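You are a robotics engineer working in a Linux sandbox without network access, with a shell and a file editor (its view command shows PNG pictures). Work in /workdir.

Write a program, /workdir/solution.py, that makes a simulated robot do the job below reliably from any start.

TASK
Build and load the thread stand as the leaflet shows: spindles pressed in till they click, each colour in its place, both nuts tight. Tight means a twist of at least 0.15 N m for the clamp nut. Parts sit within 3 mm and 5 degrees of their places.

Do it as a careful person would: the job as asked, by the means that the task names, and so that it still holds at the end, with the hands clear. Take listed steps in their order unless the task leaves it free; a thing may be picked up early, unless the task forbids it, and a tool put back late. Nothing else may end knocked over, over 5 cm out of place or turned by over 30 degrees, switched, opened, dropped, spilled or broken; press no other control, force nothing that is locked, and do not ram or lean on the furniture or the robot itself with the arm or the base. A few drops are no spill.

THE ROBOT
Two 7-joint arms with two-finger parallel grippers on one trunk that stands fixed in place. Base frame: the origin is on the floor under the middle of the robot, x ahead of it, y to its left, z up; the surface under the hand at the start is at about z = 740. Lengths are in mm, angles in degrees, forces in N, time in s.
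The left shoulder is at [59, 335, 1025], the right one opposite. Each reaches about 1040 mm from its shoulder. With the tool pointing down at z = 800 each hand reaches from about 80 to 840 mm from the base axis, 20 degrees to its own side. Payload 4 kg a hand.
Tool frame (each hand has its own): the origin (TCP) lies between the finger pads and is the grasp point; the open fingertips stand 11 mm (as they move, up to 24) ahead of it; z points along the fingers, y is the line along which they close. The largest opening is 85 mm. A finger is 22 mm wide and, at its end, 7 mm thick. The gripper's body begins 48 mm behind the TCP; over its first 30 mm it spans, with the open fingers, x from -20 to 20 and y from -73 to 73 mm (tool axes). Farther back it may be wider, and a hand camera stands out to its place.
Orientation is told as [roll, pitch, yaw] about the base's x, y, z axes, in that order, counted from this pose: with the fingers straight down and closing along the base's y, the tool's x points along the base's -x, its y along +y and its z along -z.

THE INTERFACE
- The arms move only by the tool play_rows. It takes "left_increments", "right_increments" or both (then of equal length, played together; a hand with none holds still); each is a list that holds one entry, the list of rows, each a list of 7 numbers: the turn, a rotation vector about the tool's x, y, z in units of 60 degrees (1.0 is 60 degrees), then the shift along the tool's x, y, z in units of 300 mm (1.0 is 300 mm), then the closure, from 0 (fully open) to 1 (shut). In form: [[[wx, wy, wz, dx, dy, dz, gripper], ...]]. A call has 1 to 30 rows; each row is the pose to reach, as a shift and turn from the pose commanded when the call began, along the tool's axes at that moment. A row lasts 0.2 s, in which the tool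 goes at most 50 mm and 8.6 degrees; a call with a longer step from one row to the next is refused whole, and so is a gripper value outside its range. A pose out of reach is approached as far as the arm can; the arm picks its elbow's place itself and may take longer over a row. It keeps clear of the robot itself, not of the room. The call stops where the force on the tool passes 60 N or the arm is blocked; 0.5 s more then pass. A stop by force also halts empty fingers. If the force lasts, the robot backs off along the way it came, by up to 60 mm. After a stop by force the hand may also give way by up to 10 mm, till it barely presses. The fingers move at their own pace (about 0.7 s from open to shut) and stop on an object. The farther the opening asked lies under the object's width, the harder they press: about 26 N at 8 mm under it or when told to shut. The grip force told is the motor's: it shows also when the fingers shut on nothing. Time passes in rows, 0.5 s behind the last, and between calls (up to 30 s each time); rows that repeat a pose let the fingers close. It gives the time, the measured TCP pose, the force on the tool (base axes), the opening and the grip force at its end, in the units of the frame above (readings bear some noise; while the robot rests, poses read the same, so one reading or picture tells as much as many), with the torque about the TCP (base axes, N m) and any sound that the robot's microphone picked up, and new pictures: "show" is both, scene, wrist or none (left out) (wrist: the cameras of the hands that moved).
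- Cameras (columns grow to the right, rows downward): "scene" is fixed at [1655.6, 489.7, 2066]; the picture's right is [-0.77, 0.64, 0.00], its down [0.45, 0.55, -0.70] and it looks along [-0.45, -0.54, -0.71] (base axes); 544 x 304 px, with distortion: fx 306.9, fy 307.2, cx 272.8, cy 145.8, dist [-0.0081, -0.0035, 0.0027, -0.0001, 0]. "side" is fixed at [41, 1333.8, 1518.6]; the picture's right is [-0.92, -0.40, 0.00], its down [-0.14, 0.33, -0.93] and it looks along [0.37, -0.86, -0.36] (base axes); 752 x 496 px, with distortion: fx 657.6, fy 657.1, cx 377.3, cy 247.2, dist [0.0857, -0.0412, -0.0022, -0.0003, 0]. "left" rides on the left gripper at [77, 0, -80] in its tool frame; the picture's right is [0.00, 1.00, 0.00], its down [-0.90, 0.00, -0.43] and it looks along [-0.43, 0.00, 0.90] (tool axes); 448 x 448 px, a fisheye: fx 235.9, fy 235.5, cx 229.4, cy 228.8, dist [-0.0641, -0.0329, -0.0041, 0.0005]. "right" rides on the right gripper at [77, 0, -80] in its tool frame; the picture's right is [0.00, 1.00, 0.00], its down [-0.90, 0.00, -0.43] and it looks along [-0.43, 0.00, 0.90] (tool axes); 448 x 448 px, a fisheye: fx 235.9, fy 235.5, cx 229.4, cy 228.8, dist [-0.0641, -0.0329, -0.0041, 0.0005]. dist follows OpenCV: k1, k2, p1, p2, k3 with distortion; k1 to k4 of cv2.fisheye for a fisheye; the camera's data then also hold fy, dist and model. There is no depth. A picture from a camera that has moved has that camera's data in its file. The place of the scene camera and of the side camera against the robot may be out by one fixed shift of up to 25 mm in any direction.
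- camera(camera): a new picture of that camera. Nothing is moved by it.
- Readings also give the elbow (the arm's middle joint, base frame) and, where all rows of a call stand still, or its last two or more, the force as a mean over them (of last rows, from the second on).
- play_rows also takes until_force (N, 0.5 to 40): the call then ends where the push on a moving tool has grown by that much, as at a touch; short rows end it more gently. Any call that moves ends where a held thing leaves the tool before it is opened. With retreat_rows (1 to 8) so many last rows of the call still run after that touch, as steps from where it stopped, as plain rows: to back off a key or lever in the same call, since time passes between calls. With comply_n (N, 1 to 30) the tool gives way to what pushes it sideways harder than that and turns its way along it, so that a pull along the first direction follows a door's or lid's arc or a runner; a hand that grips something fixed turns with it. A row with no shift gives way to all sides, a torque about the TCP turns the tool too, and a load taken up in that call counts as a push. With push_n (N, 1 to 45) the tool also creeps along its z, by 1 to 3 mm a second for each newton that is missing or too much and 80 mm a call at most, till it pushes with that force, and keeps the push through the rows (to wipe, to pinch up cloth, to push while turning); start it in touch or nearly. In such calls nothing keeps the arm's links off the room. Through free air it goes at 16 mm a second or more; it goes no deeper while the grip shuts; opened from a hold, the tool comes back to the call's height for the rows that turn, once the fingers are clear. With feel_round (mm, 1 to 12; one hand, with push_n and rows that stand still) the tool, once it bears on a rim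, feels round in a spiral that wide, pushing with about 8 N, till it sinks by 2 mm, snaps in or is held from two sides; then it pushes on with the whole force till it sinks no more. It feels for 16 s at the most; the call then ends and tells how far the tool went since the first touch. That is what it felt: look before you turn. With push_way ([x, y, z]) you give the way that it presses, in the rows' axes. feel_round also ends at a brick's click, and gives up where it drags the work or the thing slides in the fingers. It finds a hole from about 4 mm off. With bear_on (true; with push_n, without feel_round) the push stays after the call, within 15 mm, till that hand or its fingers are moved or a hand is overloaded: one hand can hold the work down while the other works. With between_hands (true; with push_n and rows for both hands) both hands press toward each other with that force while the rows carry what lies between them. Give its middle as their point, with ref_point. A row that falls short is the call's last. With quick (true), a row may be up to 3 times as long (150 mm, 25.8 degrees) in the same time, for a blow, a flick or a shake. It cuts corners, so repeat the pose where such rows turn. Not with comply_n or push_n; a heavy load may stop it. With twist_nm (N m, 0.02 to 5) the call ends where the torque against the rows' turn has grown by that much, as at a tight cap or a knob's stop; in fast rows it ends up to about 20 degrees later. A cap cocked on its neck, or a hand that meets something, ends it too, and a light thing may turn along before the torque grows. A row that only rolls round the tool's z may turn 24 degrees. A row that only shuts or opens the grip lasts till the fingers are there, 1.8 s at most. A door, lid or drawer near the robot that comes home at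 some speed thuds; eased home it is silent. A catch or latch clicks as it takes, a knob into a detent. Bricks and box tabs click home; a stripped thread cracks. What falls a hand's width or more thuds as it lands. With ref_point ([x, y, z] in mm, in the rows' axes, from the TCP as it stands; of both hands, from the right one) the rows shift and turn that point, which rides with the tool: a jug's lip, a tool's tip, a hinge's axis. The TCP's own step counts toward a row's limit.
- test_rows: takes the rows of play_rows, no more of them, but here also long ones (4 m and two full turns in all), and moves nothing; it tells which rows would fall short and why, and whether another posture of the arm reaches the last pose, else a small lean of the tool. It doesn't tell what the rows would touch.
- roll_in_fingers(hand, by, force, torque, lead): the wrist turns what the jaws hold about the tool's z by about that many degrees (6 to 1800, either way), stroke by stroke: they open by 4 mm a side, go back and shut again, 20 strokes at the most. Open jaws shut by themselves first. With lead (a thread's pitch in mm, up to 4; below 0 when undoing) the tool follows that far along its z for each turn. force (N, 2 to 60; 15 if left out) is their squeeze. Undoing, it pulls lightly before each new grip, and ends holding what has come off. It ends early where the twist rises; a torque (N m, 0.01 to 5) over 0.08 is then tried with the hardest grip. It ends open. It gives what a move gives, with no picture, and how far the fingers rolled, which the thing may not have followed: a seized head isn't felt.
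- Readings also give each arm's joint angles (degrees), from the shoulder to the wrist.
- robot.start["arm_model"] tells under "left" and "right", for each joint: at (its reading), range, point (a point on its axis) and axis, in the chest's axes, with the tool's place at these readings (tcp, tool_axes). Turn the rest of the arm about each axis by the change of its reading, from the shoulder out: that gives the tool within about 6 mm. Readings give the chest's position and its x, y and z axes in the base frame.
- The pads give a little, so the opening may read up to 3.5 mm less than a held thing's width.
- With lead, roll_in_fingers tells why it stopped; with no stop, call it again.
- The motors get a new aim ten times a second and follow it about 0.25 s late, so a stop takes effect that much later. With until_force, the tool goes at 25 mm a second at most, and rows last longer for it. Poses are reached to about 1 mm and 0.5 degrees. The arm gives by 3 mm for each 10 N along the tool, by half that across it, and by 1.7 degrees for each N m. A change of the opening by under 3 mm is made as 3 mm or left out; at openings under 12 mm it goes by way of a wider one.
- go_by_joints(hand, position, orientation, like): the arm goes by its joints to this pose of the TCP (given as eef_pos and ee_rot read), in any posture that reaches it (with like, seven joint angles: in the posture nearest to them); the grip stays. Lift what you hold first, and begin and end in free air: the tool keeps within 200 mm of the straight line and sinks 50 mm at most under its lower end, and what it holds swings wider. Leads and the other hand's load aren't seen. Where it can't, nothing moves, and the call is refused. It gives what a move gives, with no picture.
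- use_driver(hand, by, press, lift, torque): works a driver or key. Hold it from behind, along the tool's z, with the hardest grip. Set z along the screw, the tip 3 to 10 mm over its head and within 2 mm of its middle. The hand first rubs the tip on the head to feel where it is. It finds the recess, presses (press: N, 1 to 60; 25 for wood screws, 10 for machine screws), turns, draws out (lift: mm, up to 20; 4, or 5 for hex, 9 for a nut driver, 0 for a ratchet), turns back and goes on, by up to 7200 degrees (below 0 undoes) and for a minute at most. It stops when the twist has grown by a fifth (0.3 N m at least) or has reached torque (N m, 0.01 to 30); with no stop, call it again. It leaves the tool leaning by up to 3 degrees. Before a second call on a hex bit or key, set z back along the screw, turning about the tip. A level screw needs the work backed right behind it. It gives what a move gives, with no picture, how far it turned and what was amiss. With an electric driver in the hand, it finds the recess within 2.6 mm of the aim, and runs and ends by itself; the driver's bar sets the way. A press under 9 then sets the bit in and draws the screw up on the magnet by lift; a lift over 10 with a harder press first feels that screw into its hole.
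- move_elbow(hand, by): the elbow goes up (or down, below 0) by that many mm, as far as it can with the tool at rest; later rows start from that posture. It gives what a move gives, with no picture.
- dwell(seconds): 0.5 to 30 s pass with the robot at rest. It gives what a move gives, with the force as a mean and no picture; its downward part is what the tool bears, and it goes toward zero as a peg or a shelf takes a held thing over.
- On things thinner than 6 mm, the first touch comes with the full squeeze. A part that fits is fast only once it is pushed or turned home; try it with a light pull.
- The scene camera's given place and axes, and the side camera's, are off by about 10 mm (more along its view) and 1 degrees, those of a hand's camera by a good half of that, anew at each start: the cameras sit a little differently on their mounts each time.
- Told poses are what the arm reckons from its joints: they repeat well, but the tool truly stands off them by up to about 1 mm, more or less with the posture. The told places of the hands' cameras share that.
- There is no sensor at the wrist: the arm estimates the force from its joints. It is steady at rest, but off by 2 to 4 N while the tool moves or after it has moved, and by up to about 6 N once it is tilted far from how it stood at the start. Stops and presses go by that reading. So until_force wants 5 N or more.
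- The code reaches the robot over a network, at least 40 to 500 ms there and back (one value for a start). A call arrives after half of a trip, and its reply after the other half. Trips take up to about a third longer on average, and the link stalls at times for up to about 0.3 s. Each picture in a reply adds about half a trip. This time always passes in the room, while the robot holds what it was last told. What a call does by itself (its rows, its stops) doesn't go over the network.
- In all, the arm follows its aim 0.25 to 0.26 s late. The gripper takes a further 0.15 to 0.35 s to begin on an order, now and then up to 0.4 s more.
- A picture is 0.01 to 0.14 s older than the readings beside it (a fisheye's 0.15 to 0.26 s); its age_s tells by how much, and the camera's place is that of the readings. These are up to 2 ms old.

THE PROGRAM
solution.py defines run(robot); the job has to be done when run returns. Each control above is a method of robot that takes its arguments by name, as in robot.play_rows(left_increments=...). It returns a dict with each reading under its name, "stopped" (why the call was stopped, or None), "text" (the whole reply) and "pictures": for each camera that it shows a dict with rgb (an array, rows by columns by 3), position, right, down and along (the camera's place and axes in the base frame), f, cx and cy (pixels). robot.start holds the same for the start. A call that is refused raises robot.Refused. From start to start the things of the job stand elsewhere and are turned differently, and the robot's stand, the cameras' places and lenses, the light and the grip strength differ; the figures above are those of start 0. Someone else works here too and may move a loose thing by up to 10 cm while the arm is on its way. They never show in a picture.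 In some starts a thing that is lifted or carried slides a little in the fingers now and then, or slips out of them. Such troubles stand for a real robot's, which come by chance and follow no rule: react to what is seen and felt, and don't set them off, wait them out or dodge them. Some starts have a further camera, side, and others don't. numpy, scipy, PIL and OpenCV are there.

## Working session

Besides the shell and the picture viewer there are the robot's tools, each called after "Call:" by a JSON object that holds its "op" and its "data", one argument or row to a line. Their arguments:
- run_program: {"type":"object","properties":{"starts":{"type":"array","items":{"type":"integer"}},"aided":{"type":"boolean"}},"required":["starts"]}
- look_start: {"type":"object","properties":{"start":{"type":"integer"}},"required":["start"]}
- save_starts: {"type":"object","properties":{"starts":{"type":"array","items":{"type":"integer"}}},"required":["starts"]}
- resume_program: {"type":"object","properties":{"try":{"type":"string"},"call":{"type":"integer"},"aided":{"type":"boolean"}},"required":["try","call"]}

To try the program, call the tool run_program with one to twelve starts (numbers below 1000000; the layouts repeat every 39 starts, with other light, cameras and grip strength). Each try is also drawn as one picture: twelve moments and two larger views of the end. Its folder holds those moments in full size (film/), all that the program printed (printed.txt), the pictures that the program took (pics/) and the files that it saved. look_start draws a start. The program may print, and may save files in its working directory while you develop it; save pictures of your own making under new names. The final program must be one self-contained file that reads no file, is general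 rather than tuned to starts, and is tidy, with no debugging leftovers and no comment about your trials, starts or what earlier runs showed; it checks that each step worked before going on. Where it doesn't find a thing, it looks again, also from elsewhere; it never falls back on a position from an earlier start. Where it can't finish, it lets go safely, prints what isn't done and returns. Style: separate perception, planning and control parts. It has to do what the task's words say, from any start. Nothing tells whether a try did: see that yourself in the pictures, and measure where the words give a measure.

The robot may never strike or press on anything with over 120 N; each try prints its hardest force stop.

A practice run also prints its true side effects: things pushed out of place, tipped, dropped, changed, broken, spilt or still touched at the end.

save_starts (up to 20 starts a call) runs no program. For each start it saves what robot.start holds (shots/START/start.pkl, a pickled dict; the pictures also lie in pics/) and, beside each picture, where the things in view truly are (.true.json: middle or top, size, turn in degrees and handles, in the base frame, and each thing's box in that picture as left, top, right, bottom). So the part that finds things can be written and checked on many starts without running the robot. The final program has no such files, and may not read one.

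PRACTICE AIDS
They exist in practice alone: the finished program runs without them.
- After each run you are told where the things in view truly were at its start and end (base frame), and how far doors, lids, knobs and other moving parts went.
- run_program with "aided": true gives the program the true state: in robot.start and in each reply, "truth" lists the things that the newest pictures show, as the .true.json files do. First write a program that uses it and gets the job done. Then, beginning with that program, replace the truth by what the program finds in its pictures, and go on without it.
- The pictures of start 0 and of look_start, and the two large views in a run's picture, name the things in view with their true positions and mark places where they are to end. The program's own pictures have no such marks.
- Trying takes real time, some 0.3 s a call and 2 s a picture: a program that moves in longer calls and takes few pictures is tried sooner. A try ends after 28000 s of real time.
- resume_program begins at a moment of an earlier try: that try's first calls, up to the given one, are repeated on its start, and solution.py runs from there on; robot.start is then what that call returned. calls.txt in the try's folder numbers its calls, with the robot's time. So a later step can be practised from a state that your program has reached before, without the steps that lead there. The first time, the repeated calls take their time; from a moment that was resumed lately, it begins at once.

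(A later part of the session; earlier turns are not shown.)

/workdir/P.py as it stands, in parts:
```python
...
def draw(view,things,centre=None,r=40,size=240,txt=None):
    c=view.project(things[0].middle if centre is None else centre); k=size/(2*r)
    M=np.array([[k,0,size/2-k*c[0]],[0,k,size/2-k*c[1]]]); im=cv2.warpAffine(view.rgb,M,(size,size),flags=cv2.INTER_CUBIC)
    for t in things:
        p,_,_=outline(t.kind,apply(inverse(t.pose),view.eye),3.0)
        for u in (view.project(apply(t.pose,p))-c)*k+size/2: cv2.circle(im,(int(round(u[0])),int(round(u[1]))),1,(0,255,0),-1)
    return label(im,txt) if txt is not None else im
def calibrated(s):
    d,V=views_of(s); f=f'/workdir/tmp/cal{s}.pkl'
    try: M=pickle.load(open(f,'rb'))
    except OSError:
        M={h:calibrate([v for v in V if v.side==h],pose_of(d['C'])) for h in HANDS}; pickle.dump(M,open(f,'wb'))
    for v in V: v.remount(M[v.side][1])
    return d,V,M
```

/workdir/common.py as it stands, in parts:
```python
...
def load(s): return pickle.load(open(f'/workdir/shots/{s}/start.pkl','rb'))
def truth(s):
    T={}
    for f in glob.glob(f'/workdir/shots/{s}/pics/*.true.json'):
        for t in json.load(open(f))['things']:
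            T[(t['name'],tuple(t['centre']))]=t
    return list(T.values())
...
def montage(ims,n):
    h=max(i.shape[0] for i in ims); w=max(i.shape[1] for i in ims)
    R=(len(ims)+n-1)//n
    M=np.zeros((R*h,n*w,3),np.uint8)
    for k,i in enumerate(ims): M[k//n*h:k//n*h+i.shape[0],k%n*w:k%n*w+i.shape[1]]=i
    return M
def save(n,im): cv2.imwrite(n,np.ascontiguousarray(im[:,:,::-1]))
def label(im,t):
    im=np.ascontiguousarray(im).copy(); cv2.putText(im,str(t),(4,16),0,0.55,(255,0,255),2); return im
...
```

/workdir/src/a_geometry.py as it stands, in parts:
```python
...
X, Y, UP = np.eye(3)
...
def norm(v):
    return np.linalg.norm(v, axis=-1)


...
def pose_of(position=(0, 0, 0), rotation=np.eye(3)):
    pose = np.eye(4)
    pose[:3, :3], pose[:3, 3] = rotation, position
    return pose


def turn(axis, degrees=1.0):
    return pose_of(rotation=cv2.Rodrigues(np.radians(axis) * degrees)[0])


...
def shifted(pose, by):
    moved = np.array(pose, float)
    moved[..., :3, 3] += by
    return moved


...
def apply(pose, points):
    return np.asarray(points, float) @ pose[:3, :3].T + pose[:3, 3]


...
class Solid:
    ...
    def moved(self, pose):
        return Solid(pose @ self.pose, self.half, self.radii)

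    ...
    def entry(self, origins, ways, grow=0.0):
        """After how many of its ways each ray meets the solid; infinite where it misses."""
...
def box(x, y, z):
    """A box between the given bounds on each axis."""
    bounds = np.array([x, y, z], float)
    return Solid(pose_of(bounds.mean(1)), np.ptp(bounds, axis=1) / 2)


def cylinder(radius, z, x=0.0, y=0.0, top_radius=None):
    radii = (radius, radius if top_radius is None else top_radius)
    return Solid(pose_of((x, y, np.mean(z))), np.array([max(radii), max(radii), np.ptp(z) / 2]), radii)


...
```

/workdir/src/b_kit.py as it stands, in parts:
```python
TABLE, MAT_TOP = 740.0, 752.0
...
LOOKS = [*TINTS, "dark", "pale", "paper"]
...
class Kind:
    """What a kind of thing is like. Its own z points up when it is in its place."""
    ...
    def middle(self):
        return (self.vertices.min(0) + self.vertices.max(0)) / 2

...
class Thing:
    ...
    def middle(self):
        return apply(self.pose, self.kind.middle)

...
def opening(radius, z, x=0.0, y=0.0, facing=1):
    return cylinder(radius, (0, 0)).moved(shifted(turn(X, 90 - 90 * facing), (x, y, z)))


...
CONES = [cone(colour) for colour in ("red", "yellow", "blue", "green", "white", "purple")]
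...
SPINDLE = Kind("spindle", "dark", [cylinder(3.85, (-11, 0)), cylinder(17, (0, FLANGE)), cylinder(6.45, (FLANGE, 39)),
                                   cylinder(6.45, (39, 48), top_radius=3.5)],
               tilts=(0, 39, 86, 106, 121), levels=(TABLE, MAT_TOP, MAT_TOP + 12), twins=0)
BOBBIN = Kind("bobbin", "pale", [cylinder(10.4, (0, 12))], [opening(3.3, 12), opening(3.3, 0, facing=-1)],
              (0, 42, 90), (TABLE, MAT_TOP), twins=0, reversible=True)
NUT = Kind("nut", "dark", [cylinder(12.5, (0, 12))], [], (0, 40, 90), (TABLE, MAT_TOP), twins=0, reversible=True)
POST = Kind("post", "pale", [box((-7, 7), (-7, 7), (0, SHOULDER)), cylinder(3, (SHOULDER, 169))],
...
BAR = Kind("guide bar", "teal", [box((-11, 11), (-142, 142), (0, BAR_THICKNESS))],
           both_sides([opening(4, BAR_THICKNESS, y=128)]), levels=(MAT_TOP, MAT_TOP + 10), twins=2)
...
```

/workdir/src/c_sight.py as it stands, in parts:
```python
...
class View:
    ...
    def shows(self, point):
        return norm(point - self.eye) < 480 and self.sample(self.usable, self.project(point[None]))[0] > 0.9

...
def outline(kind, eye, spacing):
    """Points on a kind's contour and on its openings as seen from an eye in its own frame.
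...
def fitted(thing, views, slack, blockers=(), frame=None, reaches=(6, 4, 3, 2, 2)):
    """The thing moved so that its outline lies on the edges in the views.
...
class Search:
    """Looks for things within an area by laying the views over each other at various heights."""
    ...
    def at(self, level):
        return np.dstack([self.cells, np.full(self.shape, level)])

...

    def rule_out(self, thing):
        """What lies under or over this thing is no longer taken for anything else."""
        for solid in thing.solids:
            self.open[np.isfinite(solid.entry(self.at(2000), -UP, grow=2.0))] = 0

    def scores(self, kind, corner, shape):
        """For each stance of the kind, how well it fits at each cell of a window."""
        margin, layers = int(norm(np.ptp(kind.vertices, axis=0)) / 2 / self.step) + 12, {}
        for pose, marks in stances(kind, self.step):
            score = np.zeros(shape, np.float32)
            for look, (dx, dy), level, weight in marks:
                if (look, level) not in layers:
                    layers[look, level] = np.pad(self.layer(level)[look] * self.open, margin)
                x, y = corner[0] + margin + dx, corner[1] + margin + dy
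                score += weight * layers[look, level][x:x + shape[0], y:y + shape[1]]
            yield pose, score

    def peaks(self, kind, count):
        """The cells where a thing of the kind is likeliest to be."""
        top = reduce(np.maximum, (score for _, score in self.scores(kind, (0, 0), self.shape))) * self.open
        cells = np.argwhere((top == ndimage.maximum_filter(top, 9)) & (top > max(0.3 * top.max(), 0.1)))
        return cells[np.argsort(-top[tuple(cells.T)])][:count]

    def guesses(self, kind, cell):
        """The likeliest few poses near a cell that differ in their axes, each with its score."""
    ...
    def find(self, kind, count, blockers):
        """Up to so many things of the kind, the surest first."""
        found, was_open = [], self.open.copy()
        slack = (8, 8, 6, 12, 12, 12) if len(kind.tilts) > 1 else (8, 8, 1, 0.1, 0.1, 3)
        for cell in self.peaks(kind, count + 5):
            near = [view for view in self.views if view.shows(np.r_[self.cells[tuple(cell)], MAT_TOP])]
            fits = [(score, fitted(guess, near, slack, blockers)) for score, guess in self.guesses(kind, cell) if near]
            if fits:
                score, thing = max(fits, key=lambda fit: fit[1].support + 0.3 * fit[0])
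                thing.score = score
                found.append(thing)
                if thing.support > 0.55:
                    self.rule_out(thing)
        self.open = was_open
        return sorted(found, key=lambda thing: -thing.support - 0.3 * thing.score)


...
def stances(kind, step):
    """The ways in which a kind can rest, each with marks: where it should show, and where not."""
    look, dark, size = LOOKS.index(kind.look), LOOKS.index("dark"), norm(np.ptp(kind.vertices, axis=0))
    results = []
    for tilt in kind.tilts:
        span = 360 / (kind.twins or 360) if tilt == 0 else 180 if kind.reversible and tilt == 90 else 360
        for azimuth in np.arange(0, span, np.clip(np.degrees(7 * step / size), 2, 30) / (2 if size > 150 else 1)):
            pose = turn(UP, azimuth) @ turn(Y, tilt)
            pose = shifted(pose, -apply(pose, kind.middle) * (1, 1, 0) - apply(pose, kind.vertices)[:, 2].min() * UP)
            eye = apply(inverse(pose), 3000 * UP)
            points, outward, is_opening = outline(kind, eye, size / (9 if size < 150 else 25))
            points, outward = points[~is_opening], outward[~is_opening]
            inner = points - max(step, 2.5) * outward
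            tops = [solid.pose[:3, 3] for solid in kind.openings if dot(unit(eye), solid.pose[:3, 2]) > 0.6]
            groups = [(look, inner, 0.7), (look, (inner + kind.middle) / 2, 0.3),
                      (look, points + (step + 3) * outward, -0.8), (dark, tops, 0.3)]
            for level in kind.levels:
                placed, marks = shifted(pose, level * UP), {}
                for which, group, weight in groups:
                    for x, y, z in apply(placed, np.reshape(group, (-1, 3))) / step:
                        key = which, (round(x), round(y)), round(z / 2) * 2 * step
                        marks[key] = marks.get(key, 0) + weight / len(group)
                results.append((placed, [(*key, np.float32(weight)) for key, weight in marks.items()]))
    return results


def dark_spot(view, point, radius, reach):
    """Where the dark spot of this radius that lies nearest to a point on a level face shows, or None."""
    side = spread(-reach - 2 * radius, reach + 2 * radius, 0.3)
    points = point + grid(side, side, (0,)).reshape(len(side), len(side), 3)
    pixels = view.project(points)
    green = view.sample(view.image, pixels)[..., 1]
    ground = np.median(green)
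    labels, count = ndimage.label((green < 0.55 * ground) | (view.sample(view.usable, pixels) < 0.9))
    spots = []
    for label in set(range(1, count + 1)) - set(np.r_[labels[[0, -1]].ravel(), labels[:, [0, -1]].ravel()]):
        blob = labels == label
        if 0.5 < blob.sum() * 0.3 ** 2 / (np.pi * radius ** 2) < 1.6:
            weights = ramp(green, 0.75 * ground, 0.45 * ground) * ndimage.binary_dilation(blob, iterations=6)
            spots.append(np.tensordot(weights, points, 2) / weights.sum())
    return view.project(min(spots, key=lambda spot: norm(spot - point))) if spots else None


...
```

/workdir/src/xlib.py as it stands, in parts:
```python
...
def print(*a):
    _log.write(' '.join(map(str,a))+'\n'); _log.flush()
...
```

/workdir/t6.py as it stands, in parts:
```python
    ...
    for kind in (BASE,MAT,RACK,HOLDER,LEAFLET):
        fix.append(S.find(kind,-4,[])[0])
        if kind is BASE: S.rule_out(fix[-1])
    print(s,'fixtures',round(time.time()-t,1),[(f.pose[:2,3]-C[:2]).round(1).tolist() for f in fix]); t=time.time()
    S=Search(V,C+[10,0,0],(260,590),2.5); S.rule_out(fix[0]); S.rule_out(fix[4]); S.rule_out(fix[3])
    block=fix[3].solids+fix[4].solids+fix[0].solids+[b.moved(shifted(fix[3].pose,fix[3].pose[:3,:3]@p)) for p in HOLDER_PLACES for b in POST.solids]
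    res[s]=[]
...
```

```bash
cd /workdir && python3 - <<'E'
p='src/c_sight.py'; s=open(p).read()
i=s.index('    def scores(self'); j=s.index('    def peaks(')
s=s[:i]+'''    def scores(self, kind, corner, shape):
        """For each stance of the kind, how well it stands out on all sides at each cell of a window."""
        margin, layers = int(norm(np.ptp(kind.vertices, axis=0)) / 2 / self.step) + 12, {}
        for pose, marks in stances(kind, self.step):
            sides = np.zeros((5, *shape), np.float32)
            for side, look, (dx, dy), level, weight in marks:
                if (look, level) not in layers:
                    layers[look, level] = np.pad(self.layer(level)[look] * self.open, margin)
                x, y = corner[0] + margin + dx, corner[1] + margin + dy
                sides[side] += weight * layers[look, level][x:x + shape[0], y:y + shape[1]]
            yield pose, 0.5 * sides[:4].mean(0) + 0.5 * sides[:4].min(0) + sides[4]

'''+s[j:]
i=s.index('            points, outward, is_opening = outline(kind, eye, size'); j=s.index('def dark_spot')
s=s[:i]+'''            points, outward, is_opening = outline(kind, eye, size / (10 if size < 150 else 25))
            heading = np.arctan2(*(outward @ (turn(UP, -azimuth) @ pose)[:2, :3].T).T)
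            sides = np.where(is_opening, 4, np.round(heading / (np.pi / 2)) % 4)
            groups = [(4, look, (points[~is_opening][::3] + kind.middle) / 2, 0.1)]
            for side in range(5):
                edge, way = points[sides == side], outward[sides == side]
                shade, weight = (dark, 0.5) if side == 4 else (look, 1.0)
                groups += [(side, shade, edge - max(step, 3) * way, weight), (side, shade, edge + (step + 1.5) * way, -weight)]
            for level in kind.levels:
                placed, marks = shifted(pose, level * UP), {}
                for side, shade, group, weight in groups:
                    for x, y, z in apply(placed, group) / step:
                        key = side, shade, (round(x), round(y)), round(z / 2) * 2 * step
                        marks[key] = marks.get(key, 0) + weight / len(group)
                results.append((placed, [(*key, np.float32(weight)) for key, weight in marks.items()]))
    return results


'''+s[j:]
s=s.replace('''            near = [view for view in self.views if view.shows(np.r_[self.cells[tuple(cell)], MAT_TOP])]
''','''            place = np.r_[self.cells[tuple(cell)], MAT_TOP]
            near = sorted((view for view in self.views if view.shows(place)), key=lambda view: norm(view.eye - place))[:5]
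''')
s=s.replace("max(0.3 * top.max(), 0.1)","max(0.25 * top.max(), 0.06)")
s=s.replace('''    def rule_out(self, thing):''','''    def table_top(self, middle):
        """The corners of the wooden top around a point."""
        layer = self.layer(TABLE)
        wood = ndimage.binary_opening(layer[LOOKS.index("wood")] > 0.5, iterations=2)
        labels, _ = ndimage.label(wood | (layer[LOOKS.index("grey")] > 0.5) & (norm(self.cells - middle[:2]) < 200))
        return cv2.boxPoints(cv2.minAreaRect(self.cells[wood].astype(np.float32)))

    def keep_within(self, thing):
        self.open[~np.isfinite(thing.entry(self.at(2000), -UP))] = 0

    def rule_out(self, thing):''')
open(p,'w').write(s)
p='t6.py'; s=open(p).read()
s=s.replace("S.rule_out(fix[3])\n","S.rule_out(fix[3]); S.keep_within(box((-236,400),(-595,595),(0,1)).moved(pose_of(C)))\n")
s=s.replace("fix.append(S.find(kind,-4,[])[0])","fix.append(fitted(S.guesses(kind,S.peaks(kind,1)[0])[0][1],V,(8,8,0.3,0.05,0.05,3)))")
open(p,'w').write(s)
E
(python3 t6.py 3 5 12 > tmp/o1 2>&1 & python3 t6.py 6 9 13 > tmp/o2 2>&1; wait); cat tmp/o1 tmp/o2 | grep -v "con \|green\|blue\|purple\|yellow"
```

```text
3 fixtures 6.4 [[-0.0, -0.6], [48.2, -186.5], [-49.0, -265.9], [65.3, -271.0], [132.1, 215.1]]
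   guide b 0.70/0.59 e2.3 t+0; |0.24/0.19 FALSE; 0.23/0.12 FALSE
   white c 0.86/0.31 e1.2 t+1; |0.41/0.21 FALSE; 0.36/0.20 FALSE
   spindle 0.95/0.50 e0.9 t-0; 0.93/0.45 e0.6 t-1; 0.89/0.37 e0.8 t-1; 0.85/0.29 e0.6 t+0; 0.37/0.30 FALSE; 0.38/0.27 e9.9 t-44; |0.37/0.29 FALSE; 0.35/0.31 e13.1 t-49
   nut 0.88/0.61 [-223, -273, -16] t39; 0.49/0.30 [135, -83, -16] t91; |0.43/0.35 [-113, -224, -1] t101; 0.31/0.21 [135, -63, -17] t90
   bobbin 0.80/0.86 e2.0 t+2; |0.57/0.40 FALSE; 0.48/0.41 FALSE
   time 30.0
5 fixtures 5.6 [[0.6, -0.1], [49.4, -185.0], [-48.5, -265.3], [65.8, -270.4], [132.6, 217.3]]
   guide b 0.66/0.62 e1.1 t+0; |0.56/0.10 FALSE; 0.27/0.16 FALSE
   white c 0.88/0.63 e1.0 t-0; |0.47/0.18 FALSE; 0.35/0.17 FALSE
   spindle 0.95/0.43 e0.8 t-1; 0.93/0.44 e0.6 t-1; 0.93/0.37 e0.9 t+0; 0.92/0.35 e1.6 t-1; 0.82/0.31 e1.3 t-1; 0.75/0.34 e1.1 t-1; |0.49/0.32 FALSE; 0.16/0.25 FALSE
   nut 0.94/0.53 [33, -414, -11] t37; 0.94/0.49 [112, -357, -12] t2; |0.66/0.28 [-207, -278, -19] t96; 0.45/0.25 [92, -272, -1] t94
   bobbin 0.75/0.38 e0.8 t+2; |0.72/0.41 FALSE; 0.57/0.37 FALSE
   time 29.2
12 fixtures 5.0 [[-0.5, 0.4], [48.4, -190.6], [-50.3, -265.6], [63.9, -270.5], [131.4, 220.1]]
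   guide b 0.55/0.52 e4.3 t+0; |0.43/0.11 FALSE; 0.38/0.14 FALSE
   white c 0.86/0.37 e1.0 t+0; |0.47/0.22 FALSE; 0.33/0.31 FALSE
   spindle 0.95/0.41 e2.1 t-1; 0.92/0.39 e1.6 t-0; 0.91/0.36 e1.2 t-0; 0.87/0.38 e1.3 t-1; 0.85/0.33 e2.1 t-0; 0.82/0.26 e1.3 t+0; |0.35/0.33 FALSE; 0.27/0.10 e24.6 t-70
   nut 0.87/0.45 [-166, -179, -13] t2; 0.87/0.38 [121, -192, -11] t1; |0.40/0.18 [-34, -366, -3] t34; 0.25/0.25 [-169, -310, -20] t91
   bobbin 0.64/0.78 e3.1 t-7; |0.56/0.36 FALSE; 0.53/0.38 FALSE
   time 27.9
6 fixtures 5.9 [[-0.2, 0.9], [48.5, -193.5], [-49.5, -263.9], [64.9, -268.6], [131.6, 219.6]]
   guide b 0.79/0.55 e0.5 t+0; |0.43/0.18 FALSE; 0.27/0.23 FALSE
   white c 0.92/0.46 e0.9 t+0; |0.52/0.21 FALSE; 0.47/0.22 FALSE
   spindle 0.97/0.48 e1.0 t-1; 0.94/0.39 e0.3 t+1; 0.95/0.34 e1.2 t+0; 0.90/0.42 e1.1 t+0; 0.88/0.36 e1.4 t-0; 0.84/0.33 e0.7 t+0; |0.42/0.31 FALSE; 0.26/0.34 FALSE
   nut 0.77/0.46 [37, -193, -12] t32; 0.67/0.64 [-226, -173, -18] t41; |0.62/0.17 [-39, -417, -23] t3; 0.45/0.17 [-155, -363, -20] t98
   bobbin 0.78/0.74 e0.8 t+2; |0.69/0.35 FALSE; 0.58/0.38 FALSE
   time 29.1
9 fixtures 5.0 [[0.6, 0.5], [48.9, -187.0], [-48.5, -264.2], [65.9, -269.4], [358.5, 250.7]]
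   guide b 0.78/0.69 e0.5 t+0; |0.20/0.22 FALSE; 0.17/0.20 FALSE
   white c 0.95/0.42 e1.0 t+1; |0.43/0.37 FALSE; 0.44/0.17 FALSE
   spindle 0.96/0.46 e1.3 t-0; 0.94/0.36 e1.4 t-0; 0.88/0.35 e0.8 t-0; 0.88/0.36 e1.6 t-0; 0.90/0.28 e1.5 t-0; 0.87/0.33 e1.4 t+0; |0.41/0.22 FALSE; 0.33/0.21 FALSE
   nut 0.99/0.51 [-221, -315, -16] t49; 0.95/0.49 [-24, -402, -11] t34; |0.35/0.30 [81, -170, -9] t91; 0.34/0.28 [-164, -327, -16] t89
   bobbin 0.76/0.78 e1.7 t+1; |0.70/0.42 FALSE; 0.54/0.41 FALSE
   time 29.5
13 fixtures 4.5 [[0.0, 0.4], [48.5, -187.3], [-49.5, -264.8], [64.5, -269.4], [277.8, 218.0]]
   guide b 0.64/0.72 e2.3 t+0; |0.22/0.15 FALSE; 0.18/0.21 FALSE
   white c 0.90/0.49 e1.3 t+1; |0.44/0.19 FALSE; 0.42/0.17 FALSE
   spindle 0.96/0.37 e1.3 t-0; 0.95/0.38 e1.4 t-0; 0.93/0.40 e0.5 t-0; 0.91/0.35 e1.5 t+0; 0.85/0.22 e0.8 t-1; 0.53/0.21 FALSE; |0.38/0.31 FALSE; 0.37/0.23 e12.4 t+29
   nut 0.91/0.46 [-83, -395, -12] t35; 0.42/0.31 [35, -252, -17] t39; |0.36/0.21 [-203, -282, -19] t41; 0.32/0.23 [32, -244, -3] t37
   bobbin 0.69/0.46 e1.7 t+2; |0.62/0.40 FALSE; 0.54/0.51 FALSE
   time 26.8
```

```bash
cd /workdir && cat > t8.py <<'E'
from P import *
KINDS={k.name:k for k in [BAR,SPINDLE,NUT,BOBBIN]+CONES}
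name=sys.argv[1]; r=int(sys.argv[2]); ims=[]
for s in map(int,sys.argv[3:]):
    d,V,M=calibrated(s)
    for n,p,sup in pickle.load(open(f'tmp/found{s}.pkl','rb')):
        if name in n and sup>0.5:
            t=Thing(KINDS[n],p); near=sorted((v for v in V if v.shows(t.middle)),key=lambda v:norm(v.eye-t.middle))[:3]
            for v in near:
                v.rgb=(255*(v.rgb/255)**0.6).astype(np.uint8); ims.append(draw(v,[t],r=r,size=200,txt='%d t%.0f'%(s,t.tilt))); v.rgb=(255*(v.rgb/255)**(1/.6)).astype(np.uint8)
save('v/a.png',montage(ims,9))
E
python3 t8.py nut 22 3 5 6 9 12 13; ls runs/012_start0 runs/011_start0
```

```text
runs/011_start0:
b0.pkl
b1.pkl
b2.pkl
b3.pkl
c0.pkl
c1.pkl
c2.pkl
c3.pkl
calls.txt
film
film.png
log.txt
n0.pkl
n1.pkl
n2.pkl
n3.pkl
n4.pkl
n5.pkl
n6.pkl
n7.pkl
pics
printed.txt
r0.pkl
r1.pkl
r2.pkl
r3.pkl
solution.py

runs/012_start0:
calls.txt
film
film.png
log.txt
n0.pkl
n1.pkl
n2.pkl
n3.pkl
n4.pkl
n5.pkl
n6.pkl
pics
printed.txt
solution.py
u0.pkl
```

View /workdir/v/a.png

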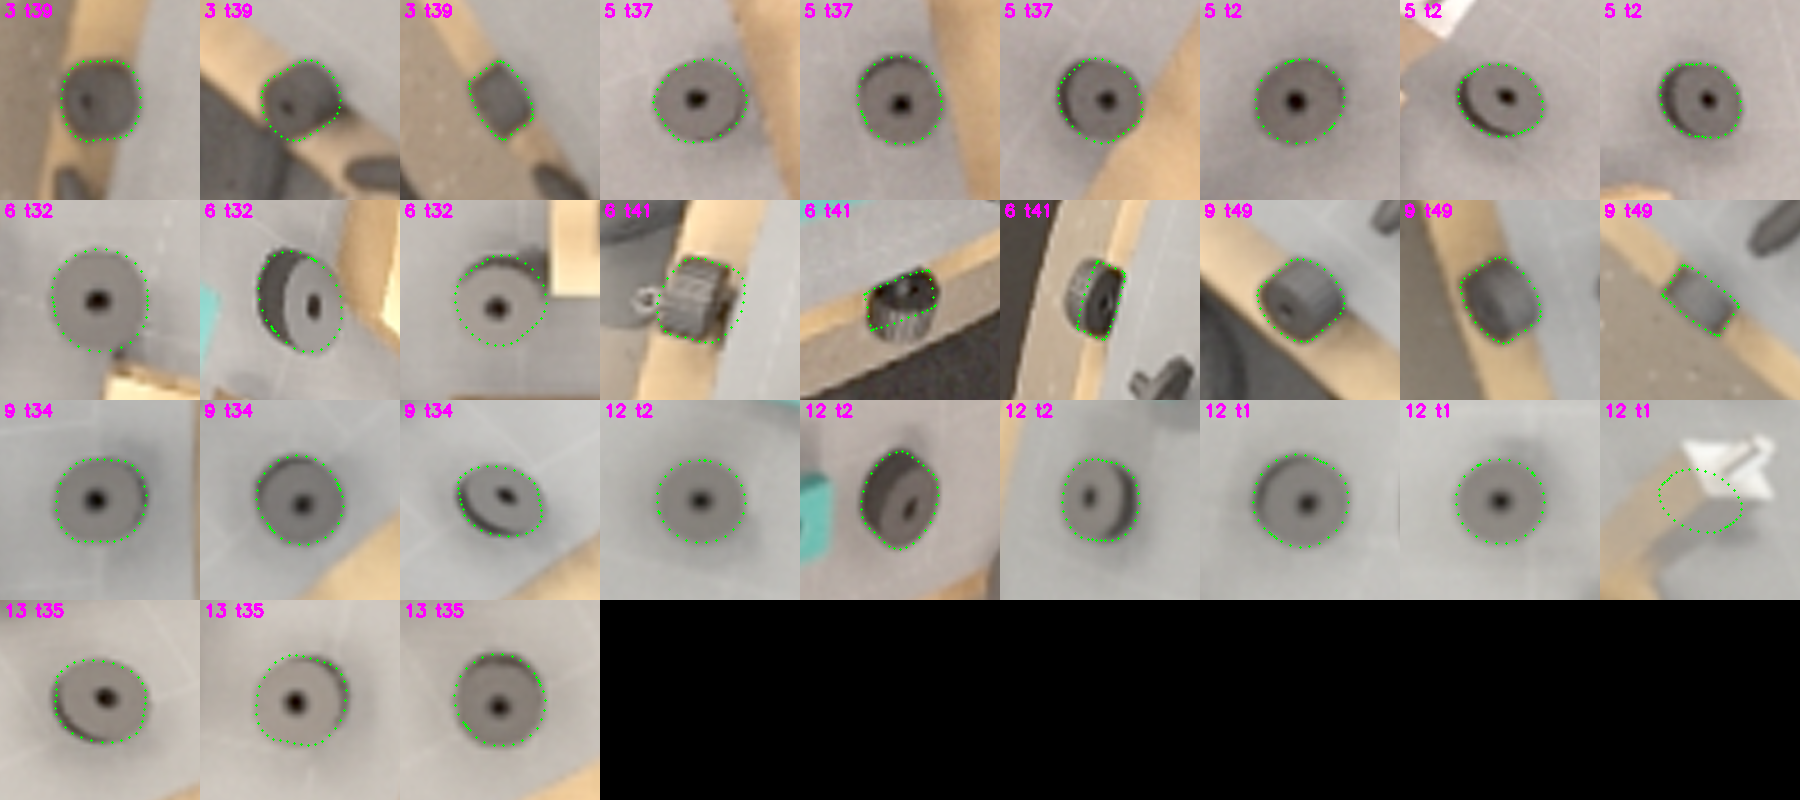

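```bash
cd /workdir && python3 - <<'E'
p='src/b_kit.py'; s=open(p).read()
s=s.replace('''NUT = Kind("nut", "dark", [cylinder(12.5, (0, 12))], [], (0, 40, 90), (TABLE, MAT_TOP), twins=0, reversible=True)''',
'''NUT = Kind("nut", "dark", [cylinder(12.5, (0, 12))], [opening(3, 12), opening(3, 0, facing=-1)],
           (0, 42, 90), (TABLE, MAT_TOP), twins=0, reversible=True)''')
open(p,'w').write(s)
p='src/c_sight.py'; s=open(p).read()
s=s.replace("self.scores(kind, (0, 0), self.shape))) * self.open","self.scores(kind, (0, 0), self.shape)))")
s=s.replace("            yield pose, 0.5 * sides[:4].mean(0) + 0.5 * sides[:4].min(0) + sides[4]","            weakest = sides[:4].min(0) if len(kind.tilts) > 1 else 0\n            yield pose, 0.5 * (sides[:4].mean(0) + weakest) + sides[4]")
s=s.replace("self.peaks(kind, count + 5)","self.peaks(kind, 2 * count + 6)")
open(p,'w').write(s)
E
(python3 t6.py 3 5 12 19 20 21 > tmp/o1 2>&1 & python3 t6.py 6 9 13 31 33 23 > tmp/o2 2>&1; wait); cat tmp/o1 tmp/o2 | grep -v "con \|green\|blue\|purple\|yellow\|time"
```

```text
3 fixtures 5.6 [[-0.0, -0.6], [47.4, -0.5], [-49.0, -265.9], [65.3, -271.0], [132.1, 215.1]]
   guide b 0.71/0.39 e2.2 t+0; |0.35/0.19 FALSE; 0.24/0.19 FALSE
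   white c 0.86/0.31 e1.2 t+1; |0.41/0.21 FALSE; 0.36/0.20 FALSE
   spindle 0.95/0.50 e0.9 t-0; 0.93/0.45 e0.6 t-1; 0.89/0.37 e0.8 t-1; 0.85/0.29 e0.6 t+0; 0.37/0.30 FALSE; 0.38/0.27 e9.9 t-44; |0.37/0.29 FALSE; 0.37/0.29 FALSE
   nut 0.89/0.65 [-223, -273, -16] t38; 0.43/0.35 [-113, -224, -1] t100; |0.42/0.36 [136, -82, -17] t92; 0.45/0.20 [-223, -334, -14] t45
   bobbin 0.80/0.86 e2.0 t+2; |0.57/0.40 FALSE; 0.53/0.37 FALSE
5 fixtures 5.2 [[0.6, -0.1], [48.3, 0.0], [-48.5, -265.3], [65.8, -270.4], [132.6, 217.3]]
   guide b 0.66/0.41 e1.1 t+0; |0.56/0.10 FALSE; 0.27/0.17 FALSE
   white c 0.88/0.63 e1.0 t-0; |0.47/0.18 FALSE; 0.39/0.19 FALSE
   spindle 0.95/0.43 e0.8 t-1; 0.93/0.44 e0.6 t-1; 0.93/0.37 e0.9 t+0; 0.92/0.35 e1.6 t-1; 0.82/0.31 e1.3 t-1; 0.75/0.34 e1.1 t-1; |0.49/0.32 FALSE; 0.48/0.21 FALSE
   nut 0.94/0.52 [112, -357, -11] t3; 0.88/0.59 [33, -414, -10] t13; |0.53/0.31 [-201, -264, -16] t44; 0.49/0.25 [-115, -195, -2] t39
   bobbin 0.75/0.38 e0.8 t+2; |0.72/0.41 FALSE; 0.63/0.33 FALSE
12 fixtures 5.2 [[-0.5, 0.4], [47.6, 0.4], [-50.3, -265.6], [63.9, -270.5], [131.4, 220.1]]
   guide b 0.59/0.35 e2.7 t+0; |0.43/0.12 FALSE; 0.38/0.15 FALSE
   white c 0.86/0.37 e1.0 t+0; |0.47/0.22 FALSE; 0.42/0.19 FALSE
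   spindle 0.95/0.41 e2.1 t-1; 0.92/0.39 e1.6 t-0; 0.91/0.36 e1.2 t-0; 0.87/0.38 e1.3 t-1; 0.85/0.33 e2.1 t-0; 0.82/0.26 e1.3 t+0; |0.35/0.33 FALSE; 0.38/0.22 FALSE
   nut 0.89/0.42 [121, -192, -11] t0; 0.83/0.54 [-166, -179, -12] t13; |0.43/0.29 [-152, -312, -15] t43; 0.42/0.23 [84, -394, -15] t37
   bobbin 0.64/0.78 e3.1 t-7; |0.56/0.36 FALSE; 0.53/0.38 FALSE
19 fixtures 4.6 [[0.6, -0.3], [48.2, 0.0], [-48.3, -265.2], [65.7, -270.5], [132.1, 218.5]]
   guide b 0.69/0.38 e1.2 t+0; |0.25/0.22 FALSE; 0.20/0.16 FALSE
   white c 0.86/0.34 e0.7 t+0; |0.46/0.21 FALSE; 0.42/0.22 FALSE
   spindle 0.90/0.42 e0.8 t-0; 0.90/0.40 e1.4 t-1; 0.89/0.38 e1.2 t-1; 0.89/0.38 e0.8 t-0; 0.87/0.42 e0.9 t-1; 0.86/0.41 e0.7 t-1; |0.41/0.22 FALSE; 0.31/0.23 FALSE
   nut 0.91/0.68 [-223, -316, -17] t40; 0.91/0.57 [-198, -373, -11] t10; |0.54/0.28 [124, -186, -22] t2; 0.48/0.33 [-180, -249, -7] t6
   bobbin 0.83/0.81 e1.1 t+3; |0.72/0.41 FALSE; 0.71/0.35 FALSE
20 fixtures 4.9 [[1.0, 0.8], [48.2, 1.0], [-47.8, -264.3], [66.5, -269.1], [132.3, 218.9]]
   guide b 0.68/0.41 e1.8 t+0; |0.75/0.11 e1.0 t+0; 0.18/0.21 FALSE
   white c 0.87/0.36 e0.7 t+1; |0.72/0.25 FALSE; 0.48/0.17 FALSE
   spindle 0.98/0.40 e1.8 t+1; 0.91/0.51 e1.7 t-1; 0.93/0.46 e2.0 t-1; 0.90/0.42 e1.4 t-1; 0.90/0.35 e1.9 t+0; 0.57/0.18 FALSE; |0.49/0.28 FALSE; 0.36/0.25 e19.8 t-43
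   nut 0.58/0.64 [-227, -180, -16] t41; 0.58/0.28 [143, -357, -18] t40; |0.49/0.32 [28, -176, -11] t4; 0.46/0.34 [42, -183, -16] t93
   bobbin 0.77/0.67 e0.8 t+4; |0.68/0.38 FALSE; 0.56/0.39 FALSE
21 fixtures 4.8 [[0.8, 0.1], [47.8, 0.3], [-47.9, -264.9], [66.3, -269.8], [132.1, 212.5]]
   guide b 0.81/0.39 e0.7 t+0; |0.21/0.19 FALSE; 0.22/0.15 FALSE
   white c 0.88/0.45 e0.5 t+0; |0.68/0.18 FALSE; 0.39/0.19 FALSE
   spindle 0.95/0.39 e1.1 t-0; 0.93/0.40 e1.5 t-1; 0.94/0.37 e1.5 t+0; 0.93/0.28 e1.2 t-1; 0.92/0.31 e1.6 t-1; 0.66/0.29 e1.1 t-0; |0.37/0.33 FALSE; 0.32/0.31 FALSE
   nut 0.94/0.57 [-196, -383, -12] t8; 0.89/0.50 [-148, -234, -12] t1; |0.41/0.30 [118, -116, -18] t6; 0.41/0.21 [110, -104, -6] t46
   bobbin 0.75/0.61 e1.8 t+1; |0.68/0.38 FALSE; 0.54/0.41 FALSE
6 fixtures 5.5 [[-0.2, 0.9], [46.6, 0.9], [-49.5, -263.9], [64.9, -268.6], [131.6, 219.6]]
   guide b 0.64/0.38 e2.8 t+0; |0.43/0.16 FALSE; 0.27/0.23 FALSE
   white c 0.54/0.22 FALSE; |0.53/0.20 FALSE; 0.53/0.19 FALSE
   spindle 0.97/0.48 e1.0 t-1; 0.94/0.39 e0.3 t+1; 0.95/0.34 e1.2 t+0; 0.90/0.42 e1.1 t+0; 0.88/0.36 e1.4 t-0; 0.84/0.33 e0.7 t+0; |0.42/0.31 FALSE; 0.26/0.34 FALSE
   nut 0.80/0.47 [37, -194, -12] t20; 0.64/0.59 [-226, -173, -19] t43; |0.56/0.29 [-39, -416, -22] t4; 0.46/0.38 [126, -73, -11] t5
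   bobbin 0.78/0.74 e0.8 t+2; |0.56/0.52 FALSE; 0.58/0.38 FALSE
9 fixtures 5.3 [[0.6, 0.5], [47.9, 0.9], [-48.5, -264.2], [65.9, -269.4], [132.7, 215.3]]
   guide b 0.78/0.45 e0.5 t+0; |0.56/0.12 e12.7 t+0; 0.21/0.18 FALSE
   white c 0.95/0.42 e1.0 t+1; |0.51/0.20 FALSE; 0.51/0.20 FALSE
   spindle 0.96/0.46 e1.3 t-0; 0.94/0.36 e1.4 t-0; 0.88/0.35 e0.8 t-0; 0.88/0.36 e1.6 t-0; 0.90/0.28 e1.5 t-0; 0.87/0.33 e1.4 t+0; |0.41/0.22 FALSE; 0.36/0.19 FALSE
   nut 0.93/0.55 [-24, -402, -11] t10; 0.87/0.58 [-221, -315, -16] t50; |0.43/0.32 [-100, -386, -19] t41; 0.33/0.30 [81, -170, -9] t92
   bobbin 0.76/0.78 e1.7 t+1; |0.70/0.42 FALSE; 0.60/0.36 FALSE
13 fixtures 5.6 [[0.0, 0.4], [47.6, 0.7], [-49.5, -264.8], [64.4, -269.4], [131.8, 217.7]]
   guide b 0.63/0.45 e2.4 t+0; |0.32/0.19 FALSE; 0.19/0.15 FALSE
   white c 0.90/0.50 e1.3 t+0; |0.42/0.18 FALSE; 0.41/0.17 FALSE
   spindle 0.95/0.38 e1.4 t-0; 0.95/0.37 e1.4 t-1; 0.93/0.40 e0.5 t-0; 0.91/0.36 e1.5 t+1; 0.55/0.20 FALSE; 0.40/0.31 FALSE; |0.37/0.24 e20.5 t+19; 0.37/0.23 e12.5 t+29
   nut 0.44/0.51 [-116, -265, -6] t38; 0.47/0.31 [-190, -284, -17] t46; |0.40/0.38 [34, -252, -20] t42; 0.43/0.25 [113, -341, -16] t41
   bobbin 0.71/0.46 e1.4 t+1; |0.60/0.39 FALSE; 0.55/0.43 FALSE
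31 fixtures 5.0 [[1.1, 0.6], [48.9, 0.6], [-47.7, -264.8], [66.4, -269.9], [132.0, 219.2]]
   guide b 0.79/0.43 e1.1 t+0; |0.23/0.15 FALSE; 0.20/0.21 FALSE
   white c 0.91/0.42 e1.1 t+0; |0.44/0.16 FALSE; 0.42/0.17 FALSE
   spindle 0.97/0.48 e1.3 t-1; 0.95/0.34 e1.3 t-0; 0.92/0.38 e1.1 t-0; 0.90/0.44 e1.4 t-1; 0.93/0.31 e1.8 t-0; 0.83/0.34 e1.6 t-1; |0.54/0.19 FALSE; 0.54/0.19 FALSE
   nut 0.97/0.56 [-180, -399, -11] t6; 0.54/0.50 [-224, -229, -18] t41; |0.58/0.32 [-115, -407, -18] t5; 0.51/0.27 [126, -205, -21] t2
   bobbin 0.72/0.58 e1.9 t+2; |0.46/0.37 FALSE; 0.34/0.39 FALSE
33 fixtures 5.2 [[1.2, 0.6], [48.5, -0.0], [-48.1, -264.9], [66.2, -269.9], [132.7, 213.8]]
   guide b 0.75/0.11 e1.8 t+0; |0.59/0.40 e1.4 t+0; 0.38/0.16 FALSE
   white c 0.93/0.58 e1.2 t+0; |0.47/0.18 FALSE; 0.47/0.17 FALSE
   spindle 0.95/0.53 e1.1 t-1; 0.95/0.32 e1.4 t-1; 0.91/0.44 e1.1 t-1; 0.84/0.34 e1.9 t-1; 0.84/0.26 e1.1 t+1; 0.47/0.28 FALSE; |0.35/0.22 e10.8 t-71; 0.37/0.13 FALSE
   nut 0.62/0.32 [137, -238, -18] t41; 0.46/0.53 [-229, -184, -16] t44; |0.45/0.27 [125, -327, -11] t6; 0.40/0.26 [-134, -223, -2] t43
   bobbin 0.82/0.75 e2.4 t+2; |0.68/0.35 FALSE; 0.64/0.38 FALSE
23 fixtures 4.7 [[-1.1, 0.3], [46.6, 0.2], [-50.0, -265.0], [64.1, -270.2], [130.9, 217.4]]
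   guide b 0.84/0.46 e1.7 t+0; |0.51/0.09 e15.5 t+0; 0.51/0.08 e14.9 t+0
   white c 0.89/0.62 e0.8 t+1; |0.48/0.19 FALSE; 0.41/0.17 FALSE
   spindle 0.96/0.49 e0.7 t-1; 0.97/0.44 e1.3 t-1; 0.95/0.38 e1.1 t-1; 0.89/0.37 e1.1 t+0; 0.88/0.33 e1.5 t-1; 0.74/0.30 e1.7 t+1; |0.52/0.28 FALSE; 0.49/0.28 FALSE
   nut 0.94/0.61 [-141, -265, -12] t9; 0.75/0.55 [-124, -204, -12] t14; |0.62/0.23 [126, -387, -15] t40; 0.48/0.28 [-65, -418, -16] t44
   bobbin 0.71/0.56 e1.5 t+1; |0.64/0.41 FALSE; 0.57/0.38 FALSE
```

```bash
cd /workdir && cat > t9.py <<'E'
from P import *
KINDS={k.name:k for k in [BAR,SPINDLE,NUT,BOBBIN]+CONES}
def bright(v):
    import copy; w=copy.copy(v); w.rgb=(255*(v.rgb/255)**0.7).astype(np.uint8); return w
ims=[]
for s,c in [(3,(286,-387,759)),(3,(467,-428,771)),(3,(308,-239,758)),(13,None),(20,None),(33,None)]:
    d,V,M=calibrated(s); F=[Thing(KINDS[n],p) for n,p,sup in pickle.load(open(f'tmp/found{s}.pkl','rb')) if sup>0.6]
    cs=[c] if c else [t['centre'] for t in truth(s) if 'spindle' in t['name'] and min(norm(f.middle-t['centre']) for f in F)>6]
    for c in cs:
        c=np.array(c,float); near=sorted((v for v in V if v.shows(c)),key=lambda v:norm(v.eye-c))[:5]
        row=[draw(bright(v),F,centre=c,r=40,size=200,txt=f'{s} {v.tag}') for v in near]
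        ims+=row+[row[0]*0]*(5-len(row))
save('v/a.png',montage(ims,10))
E
python3 t9.py
```

```text
(no output)
```

View /workdir/v/a.png

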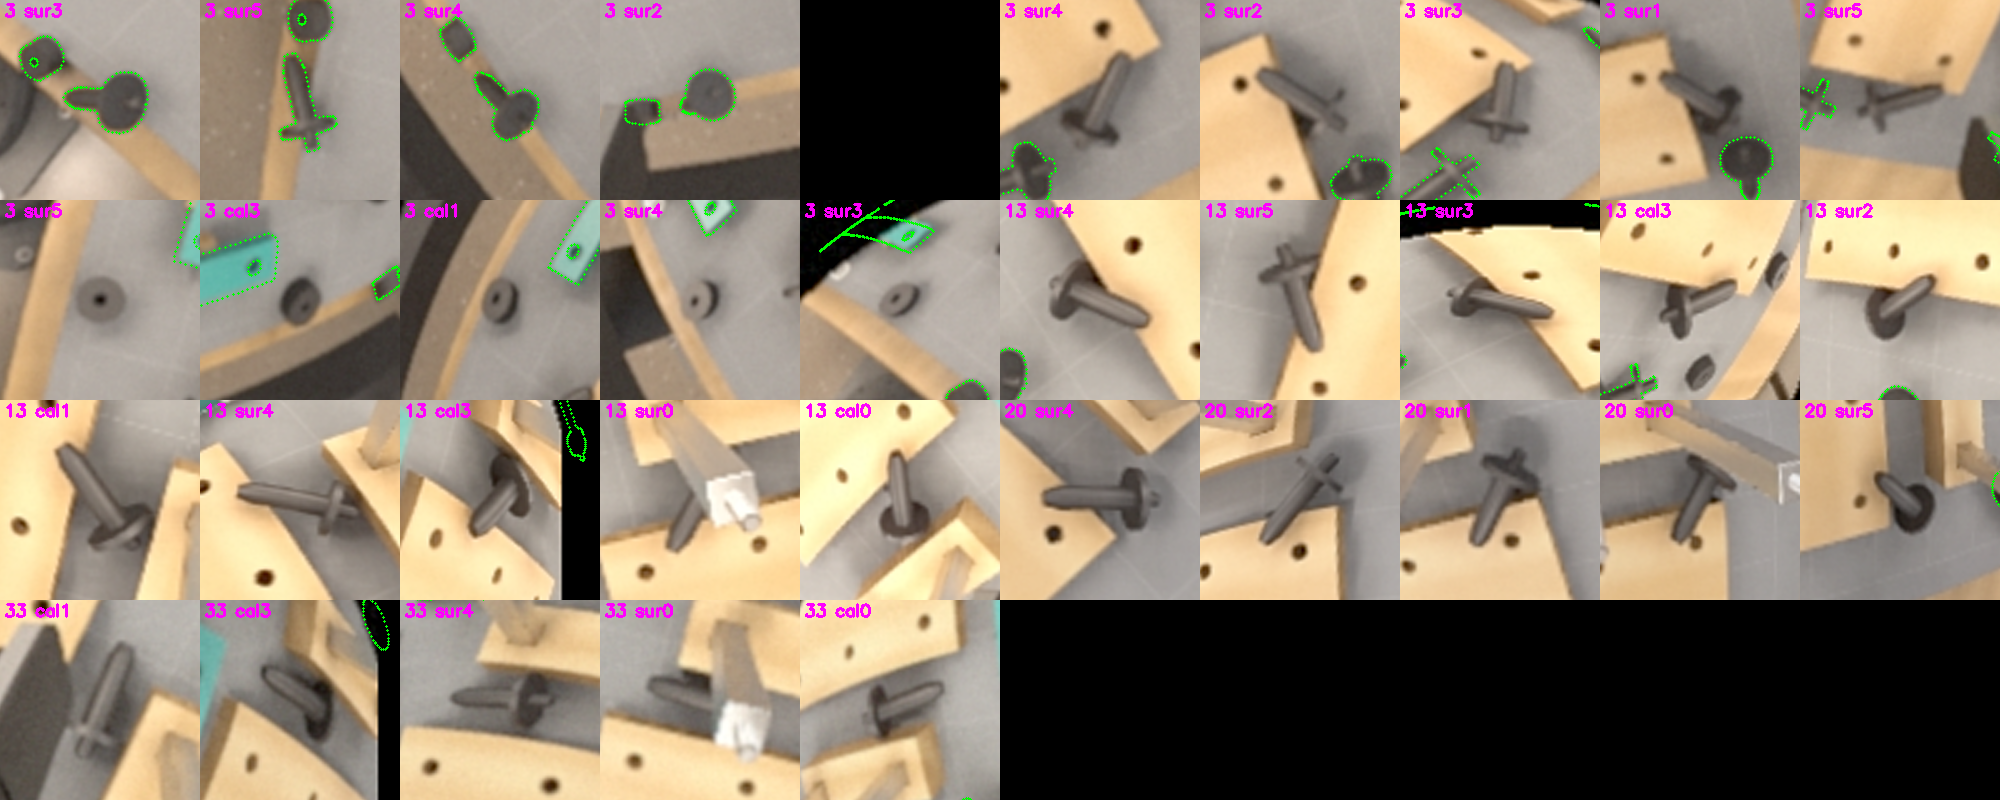

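```bash
cd /workdir && cat > t10.py <<'E'
from P import *
ims=[]
for s,c in [(3,(467,-428,771)),(3,(388,-275,770)),(13,0),(20,0),(33,0)]:
    d,V,M=calibrated(s); F=[Thing(SPINDLE,p) for n,p,sup in pickle.load(open(f'tmp/found{s}.pkl','rb')) if sup>0.6 and n=='spindle']
    cs=[c] if c else [t['centre'] for t in truth(s) if 'spindle' in t['name'] and min(norm(f.middle-t['centre']) for f in F)>6]
    for c in cs:
        c=np.array(c,float); S=Search(V,c,(60,60),2.5)
        near=sorted((v for v in V if v.shows(c)),key=lambda v:norm(v.eye-c))[:5]
        print(s,c,'peaks',[(S.cells[tuple(p)]-c[:2]).tolist() for p in S.peaks(SPINDLE,4)])
        for sc,g in S.guesses(SPINDLE,np.array([24,24])):
            f=fitted(g,near,(8,8,6,12,12,12)); print('    %.2f'%sc,g.middle-c,g.pose[:3,2],'-> %.2f'%f.support,f.middle-c,f.pose[:3,2])
        ims.append(label(cv2.resize(np.dstack([(255*S.layer(770.)[LOOKS.index('dark')][::-1,::-1]).astype(np.uint8)]*3),(300,300),interpolation=cv2.INTER_NEAREST),s))
save('v/a.png',montage(ims,6))
E
python3 t10.py
```

```text
3 [ 467. -428.  771.] peaks [[-12.5, -10.0], [-37.5, -15.0]]
    0.28 [-10.   -7.5  10.5] [0. 0. 1.] -> 0.33 [-9.24 -7.9  11.07] [-0.07 -0.07  1.  ]
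    0.27 [ 0.   -5.    6.35] [0.61 0.14 0.78] -> 0.38 [ 0.8  -3.62  8.25] [0.64 0.19 0.74]
    0.26 [  0.    -2.5  -12.81] [ 0.77  0.38 -0.52] -> 0.38 [ 0.75 -2.08 -9.61] [ 0.8   0.43 -0.42]
    0.24 [ 0.    0.   -0.75] [0.77 0.63 0.07] -> 0.74 [ 0.65 -0.6  -0.16] [0.8  0.59 0.11]
3 [ 388. -275.  770.] peaks [[-5.0, -12.5], [-2.5, 2.5]]
    0.33 [ -5.  -10.   11.5] [0. 0. 1.] -> 0.26 [ -2.98 -10.67  13.26] [-0.07 -0.07  0.99]
    0.30 [-2.5   2.5   7.35] [0.12 0.62 0.78] -> 0.36 [-0.44  1.57 13.18] [0.14 0.58 0.8 ]
    0.28 [  2.5  -10.     7.35] [0.56 0.28 0.78] -> 0.25 [ 4.34 -8.5   8.14] [0.59 0.15 0.79]
    0.27 [ -5.    -2.5  -11.81] [ 0.35  0.78 -0.52] -> 0.31 [ -4.82  -2.66 -10.1 ] [ 0.4   0.84 -0.36]
13 [ 447. -195.  771.] peaks [[-10.0, 12.5], [-7.5, 30.0], [-35.0, -2.5], [-55.0, 17.5]]
    0.27 [-10.   10.   10.5] [0. 0. 1.] -> 0.33 [-7.46 10.6  13.71] [ 0.09 -0.08  0.99]
    0.26 [ -2.5    2.5  -12.81] [ 0.47 -0.72 -0.52] -> 0.35 [ -1.29   2.09 -12.1 ] [ 0.51 -0.74 -0.43]
    0.25 [-5.    7.5   6.35] [ 0.45 -0.44  0.78] -> 0.31 [-4.52  6.63  8.94] [ 0.36 -0.52  0.78]
    0.22 [-2.5   0.   -0.75] [ 0.54 -0.84  0.07] -> 0.84 [-0.71  0.35 -0.14] [ 0.55 -0.82  0.15]
13 [ 572. -151.  771.] peaks [[15.0, -10.0], [2.5, -2.5], [2.5, 15.0]]
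    0.22 [  2.5   -2.5  -12.81] [-0.57  0.64 -0.52] -> 0.33 [ 4.65 -0.66 -9.8 ] [-0.6   0.7  -0.39]
    0.20 [10.   -7.5  -5.65] [0.26 0.57 0.78] -> 0.20 [ 8.63 -6.22 -4.16] [0.25 0.69 0.68]
    0.19 [ 2.5  -2.5  -0.75] [-0.66  0.74  0.07] -> 0.63 [-0.63  0.68 -0.35] [-0.74  0.67  0.11]
    0.19 [ 7.5  0.  22.5] [0. 0. 1.] -> 0.26 [ 9.93  1.   22.  ] [-0.02 -0.05  1.  ]
20 [ 567. -297.  771.] peaks [[15.0, -12.5]]
    0.29 [  5.     0.   -12.81] [-0.57  0.64 -0.52] -> 0.45 [ 1.7   0.19 -9.01] [-0.68  0.62 -0.4 ]
    0.28 [10.  -7.5 -1.5] [0. 0. 1.] -> 0.30 [ 10.72 -10.17  -4.09] [-0.06 -0.04  1.  ]
    0.27 [5.   2.5  6.35] [-0.3   0.55  0.78] -> 0.36 [4.2  1.52 9.71] [-0.37  0.54  0.76]
    0.24 [  5.   -10.    -5.65] [-0.34 -0.53  0.78] -> 0.22 [  4.56 -10.84  -2.86] [-0.32 -0.53  0.79]
33 [ 631. -241.  764.] peaks [[0.0, 15.0], [5.0, 2.5], [52.5, 42.5]]
    0.24 [ 5.    2.5  -5.81] [ 0.47 -0.72 -0.52] -> 0.28 [ 3.75  4.4  -2.35] [ 0.53 -0.75 -0.39]
    0.23 [-5.    7.5  13.35] [-0.3   0.55  0.78] -> 0.26 [-7.31 12.39 18.4 ] [-0.25  0.63  0.74]
    0.22 [-5.   -7.5   6.19] [-0.29 -0.81 -0.52] -> 0.27 [-4.35 -4.69  8.53] [-0.46 -0.69 -0.56]
    0.22 [ 0.   5.  29.5] [0. 0. 1.] -> 0.26 [ 2.6   7.13 31.2 ] [-0.02  0.04  1.  ]
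```

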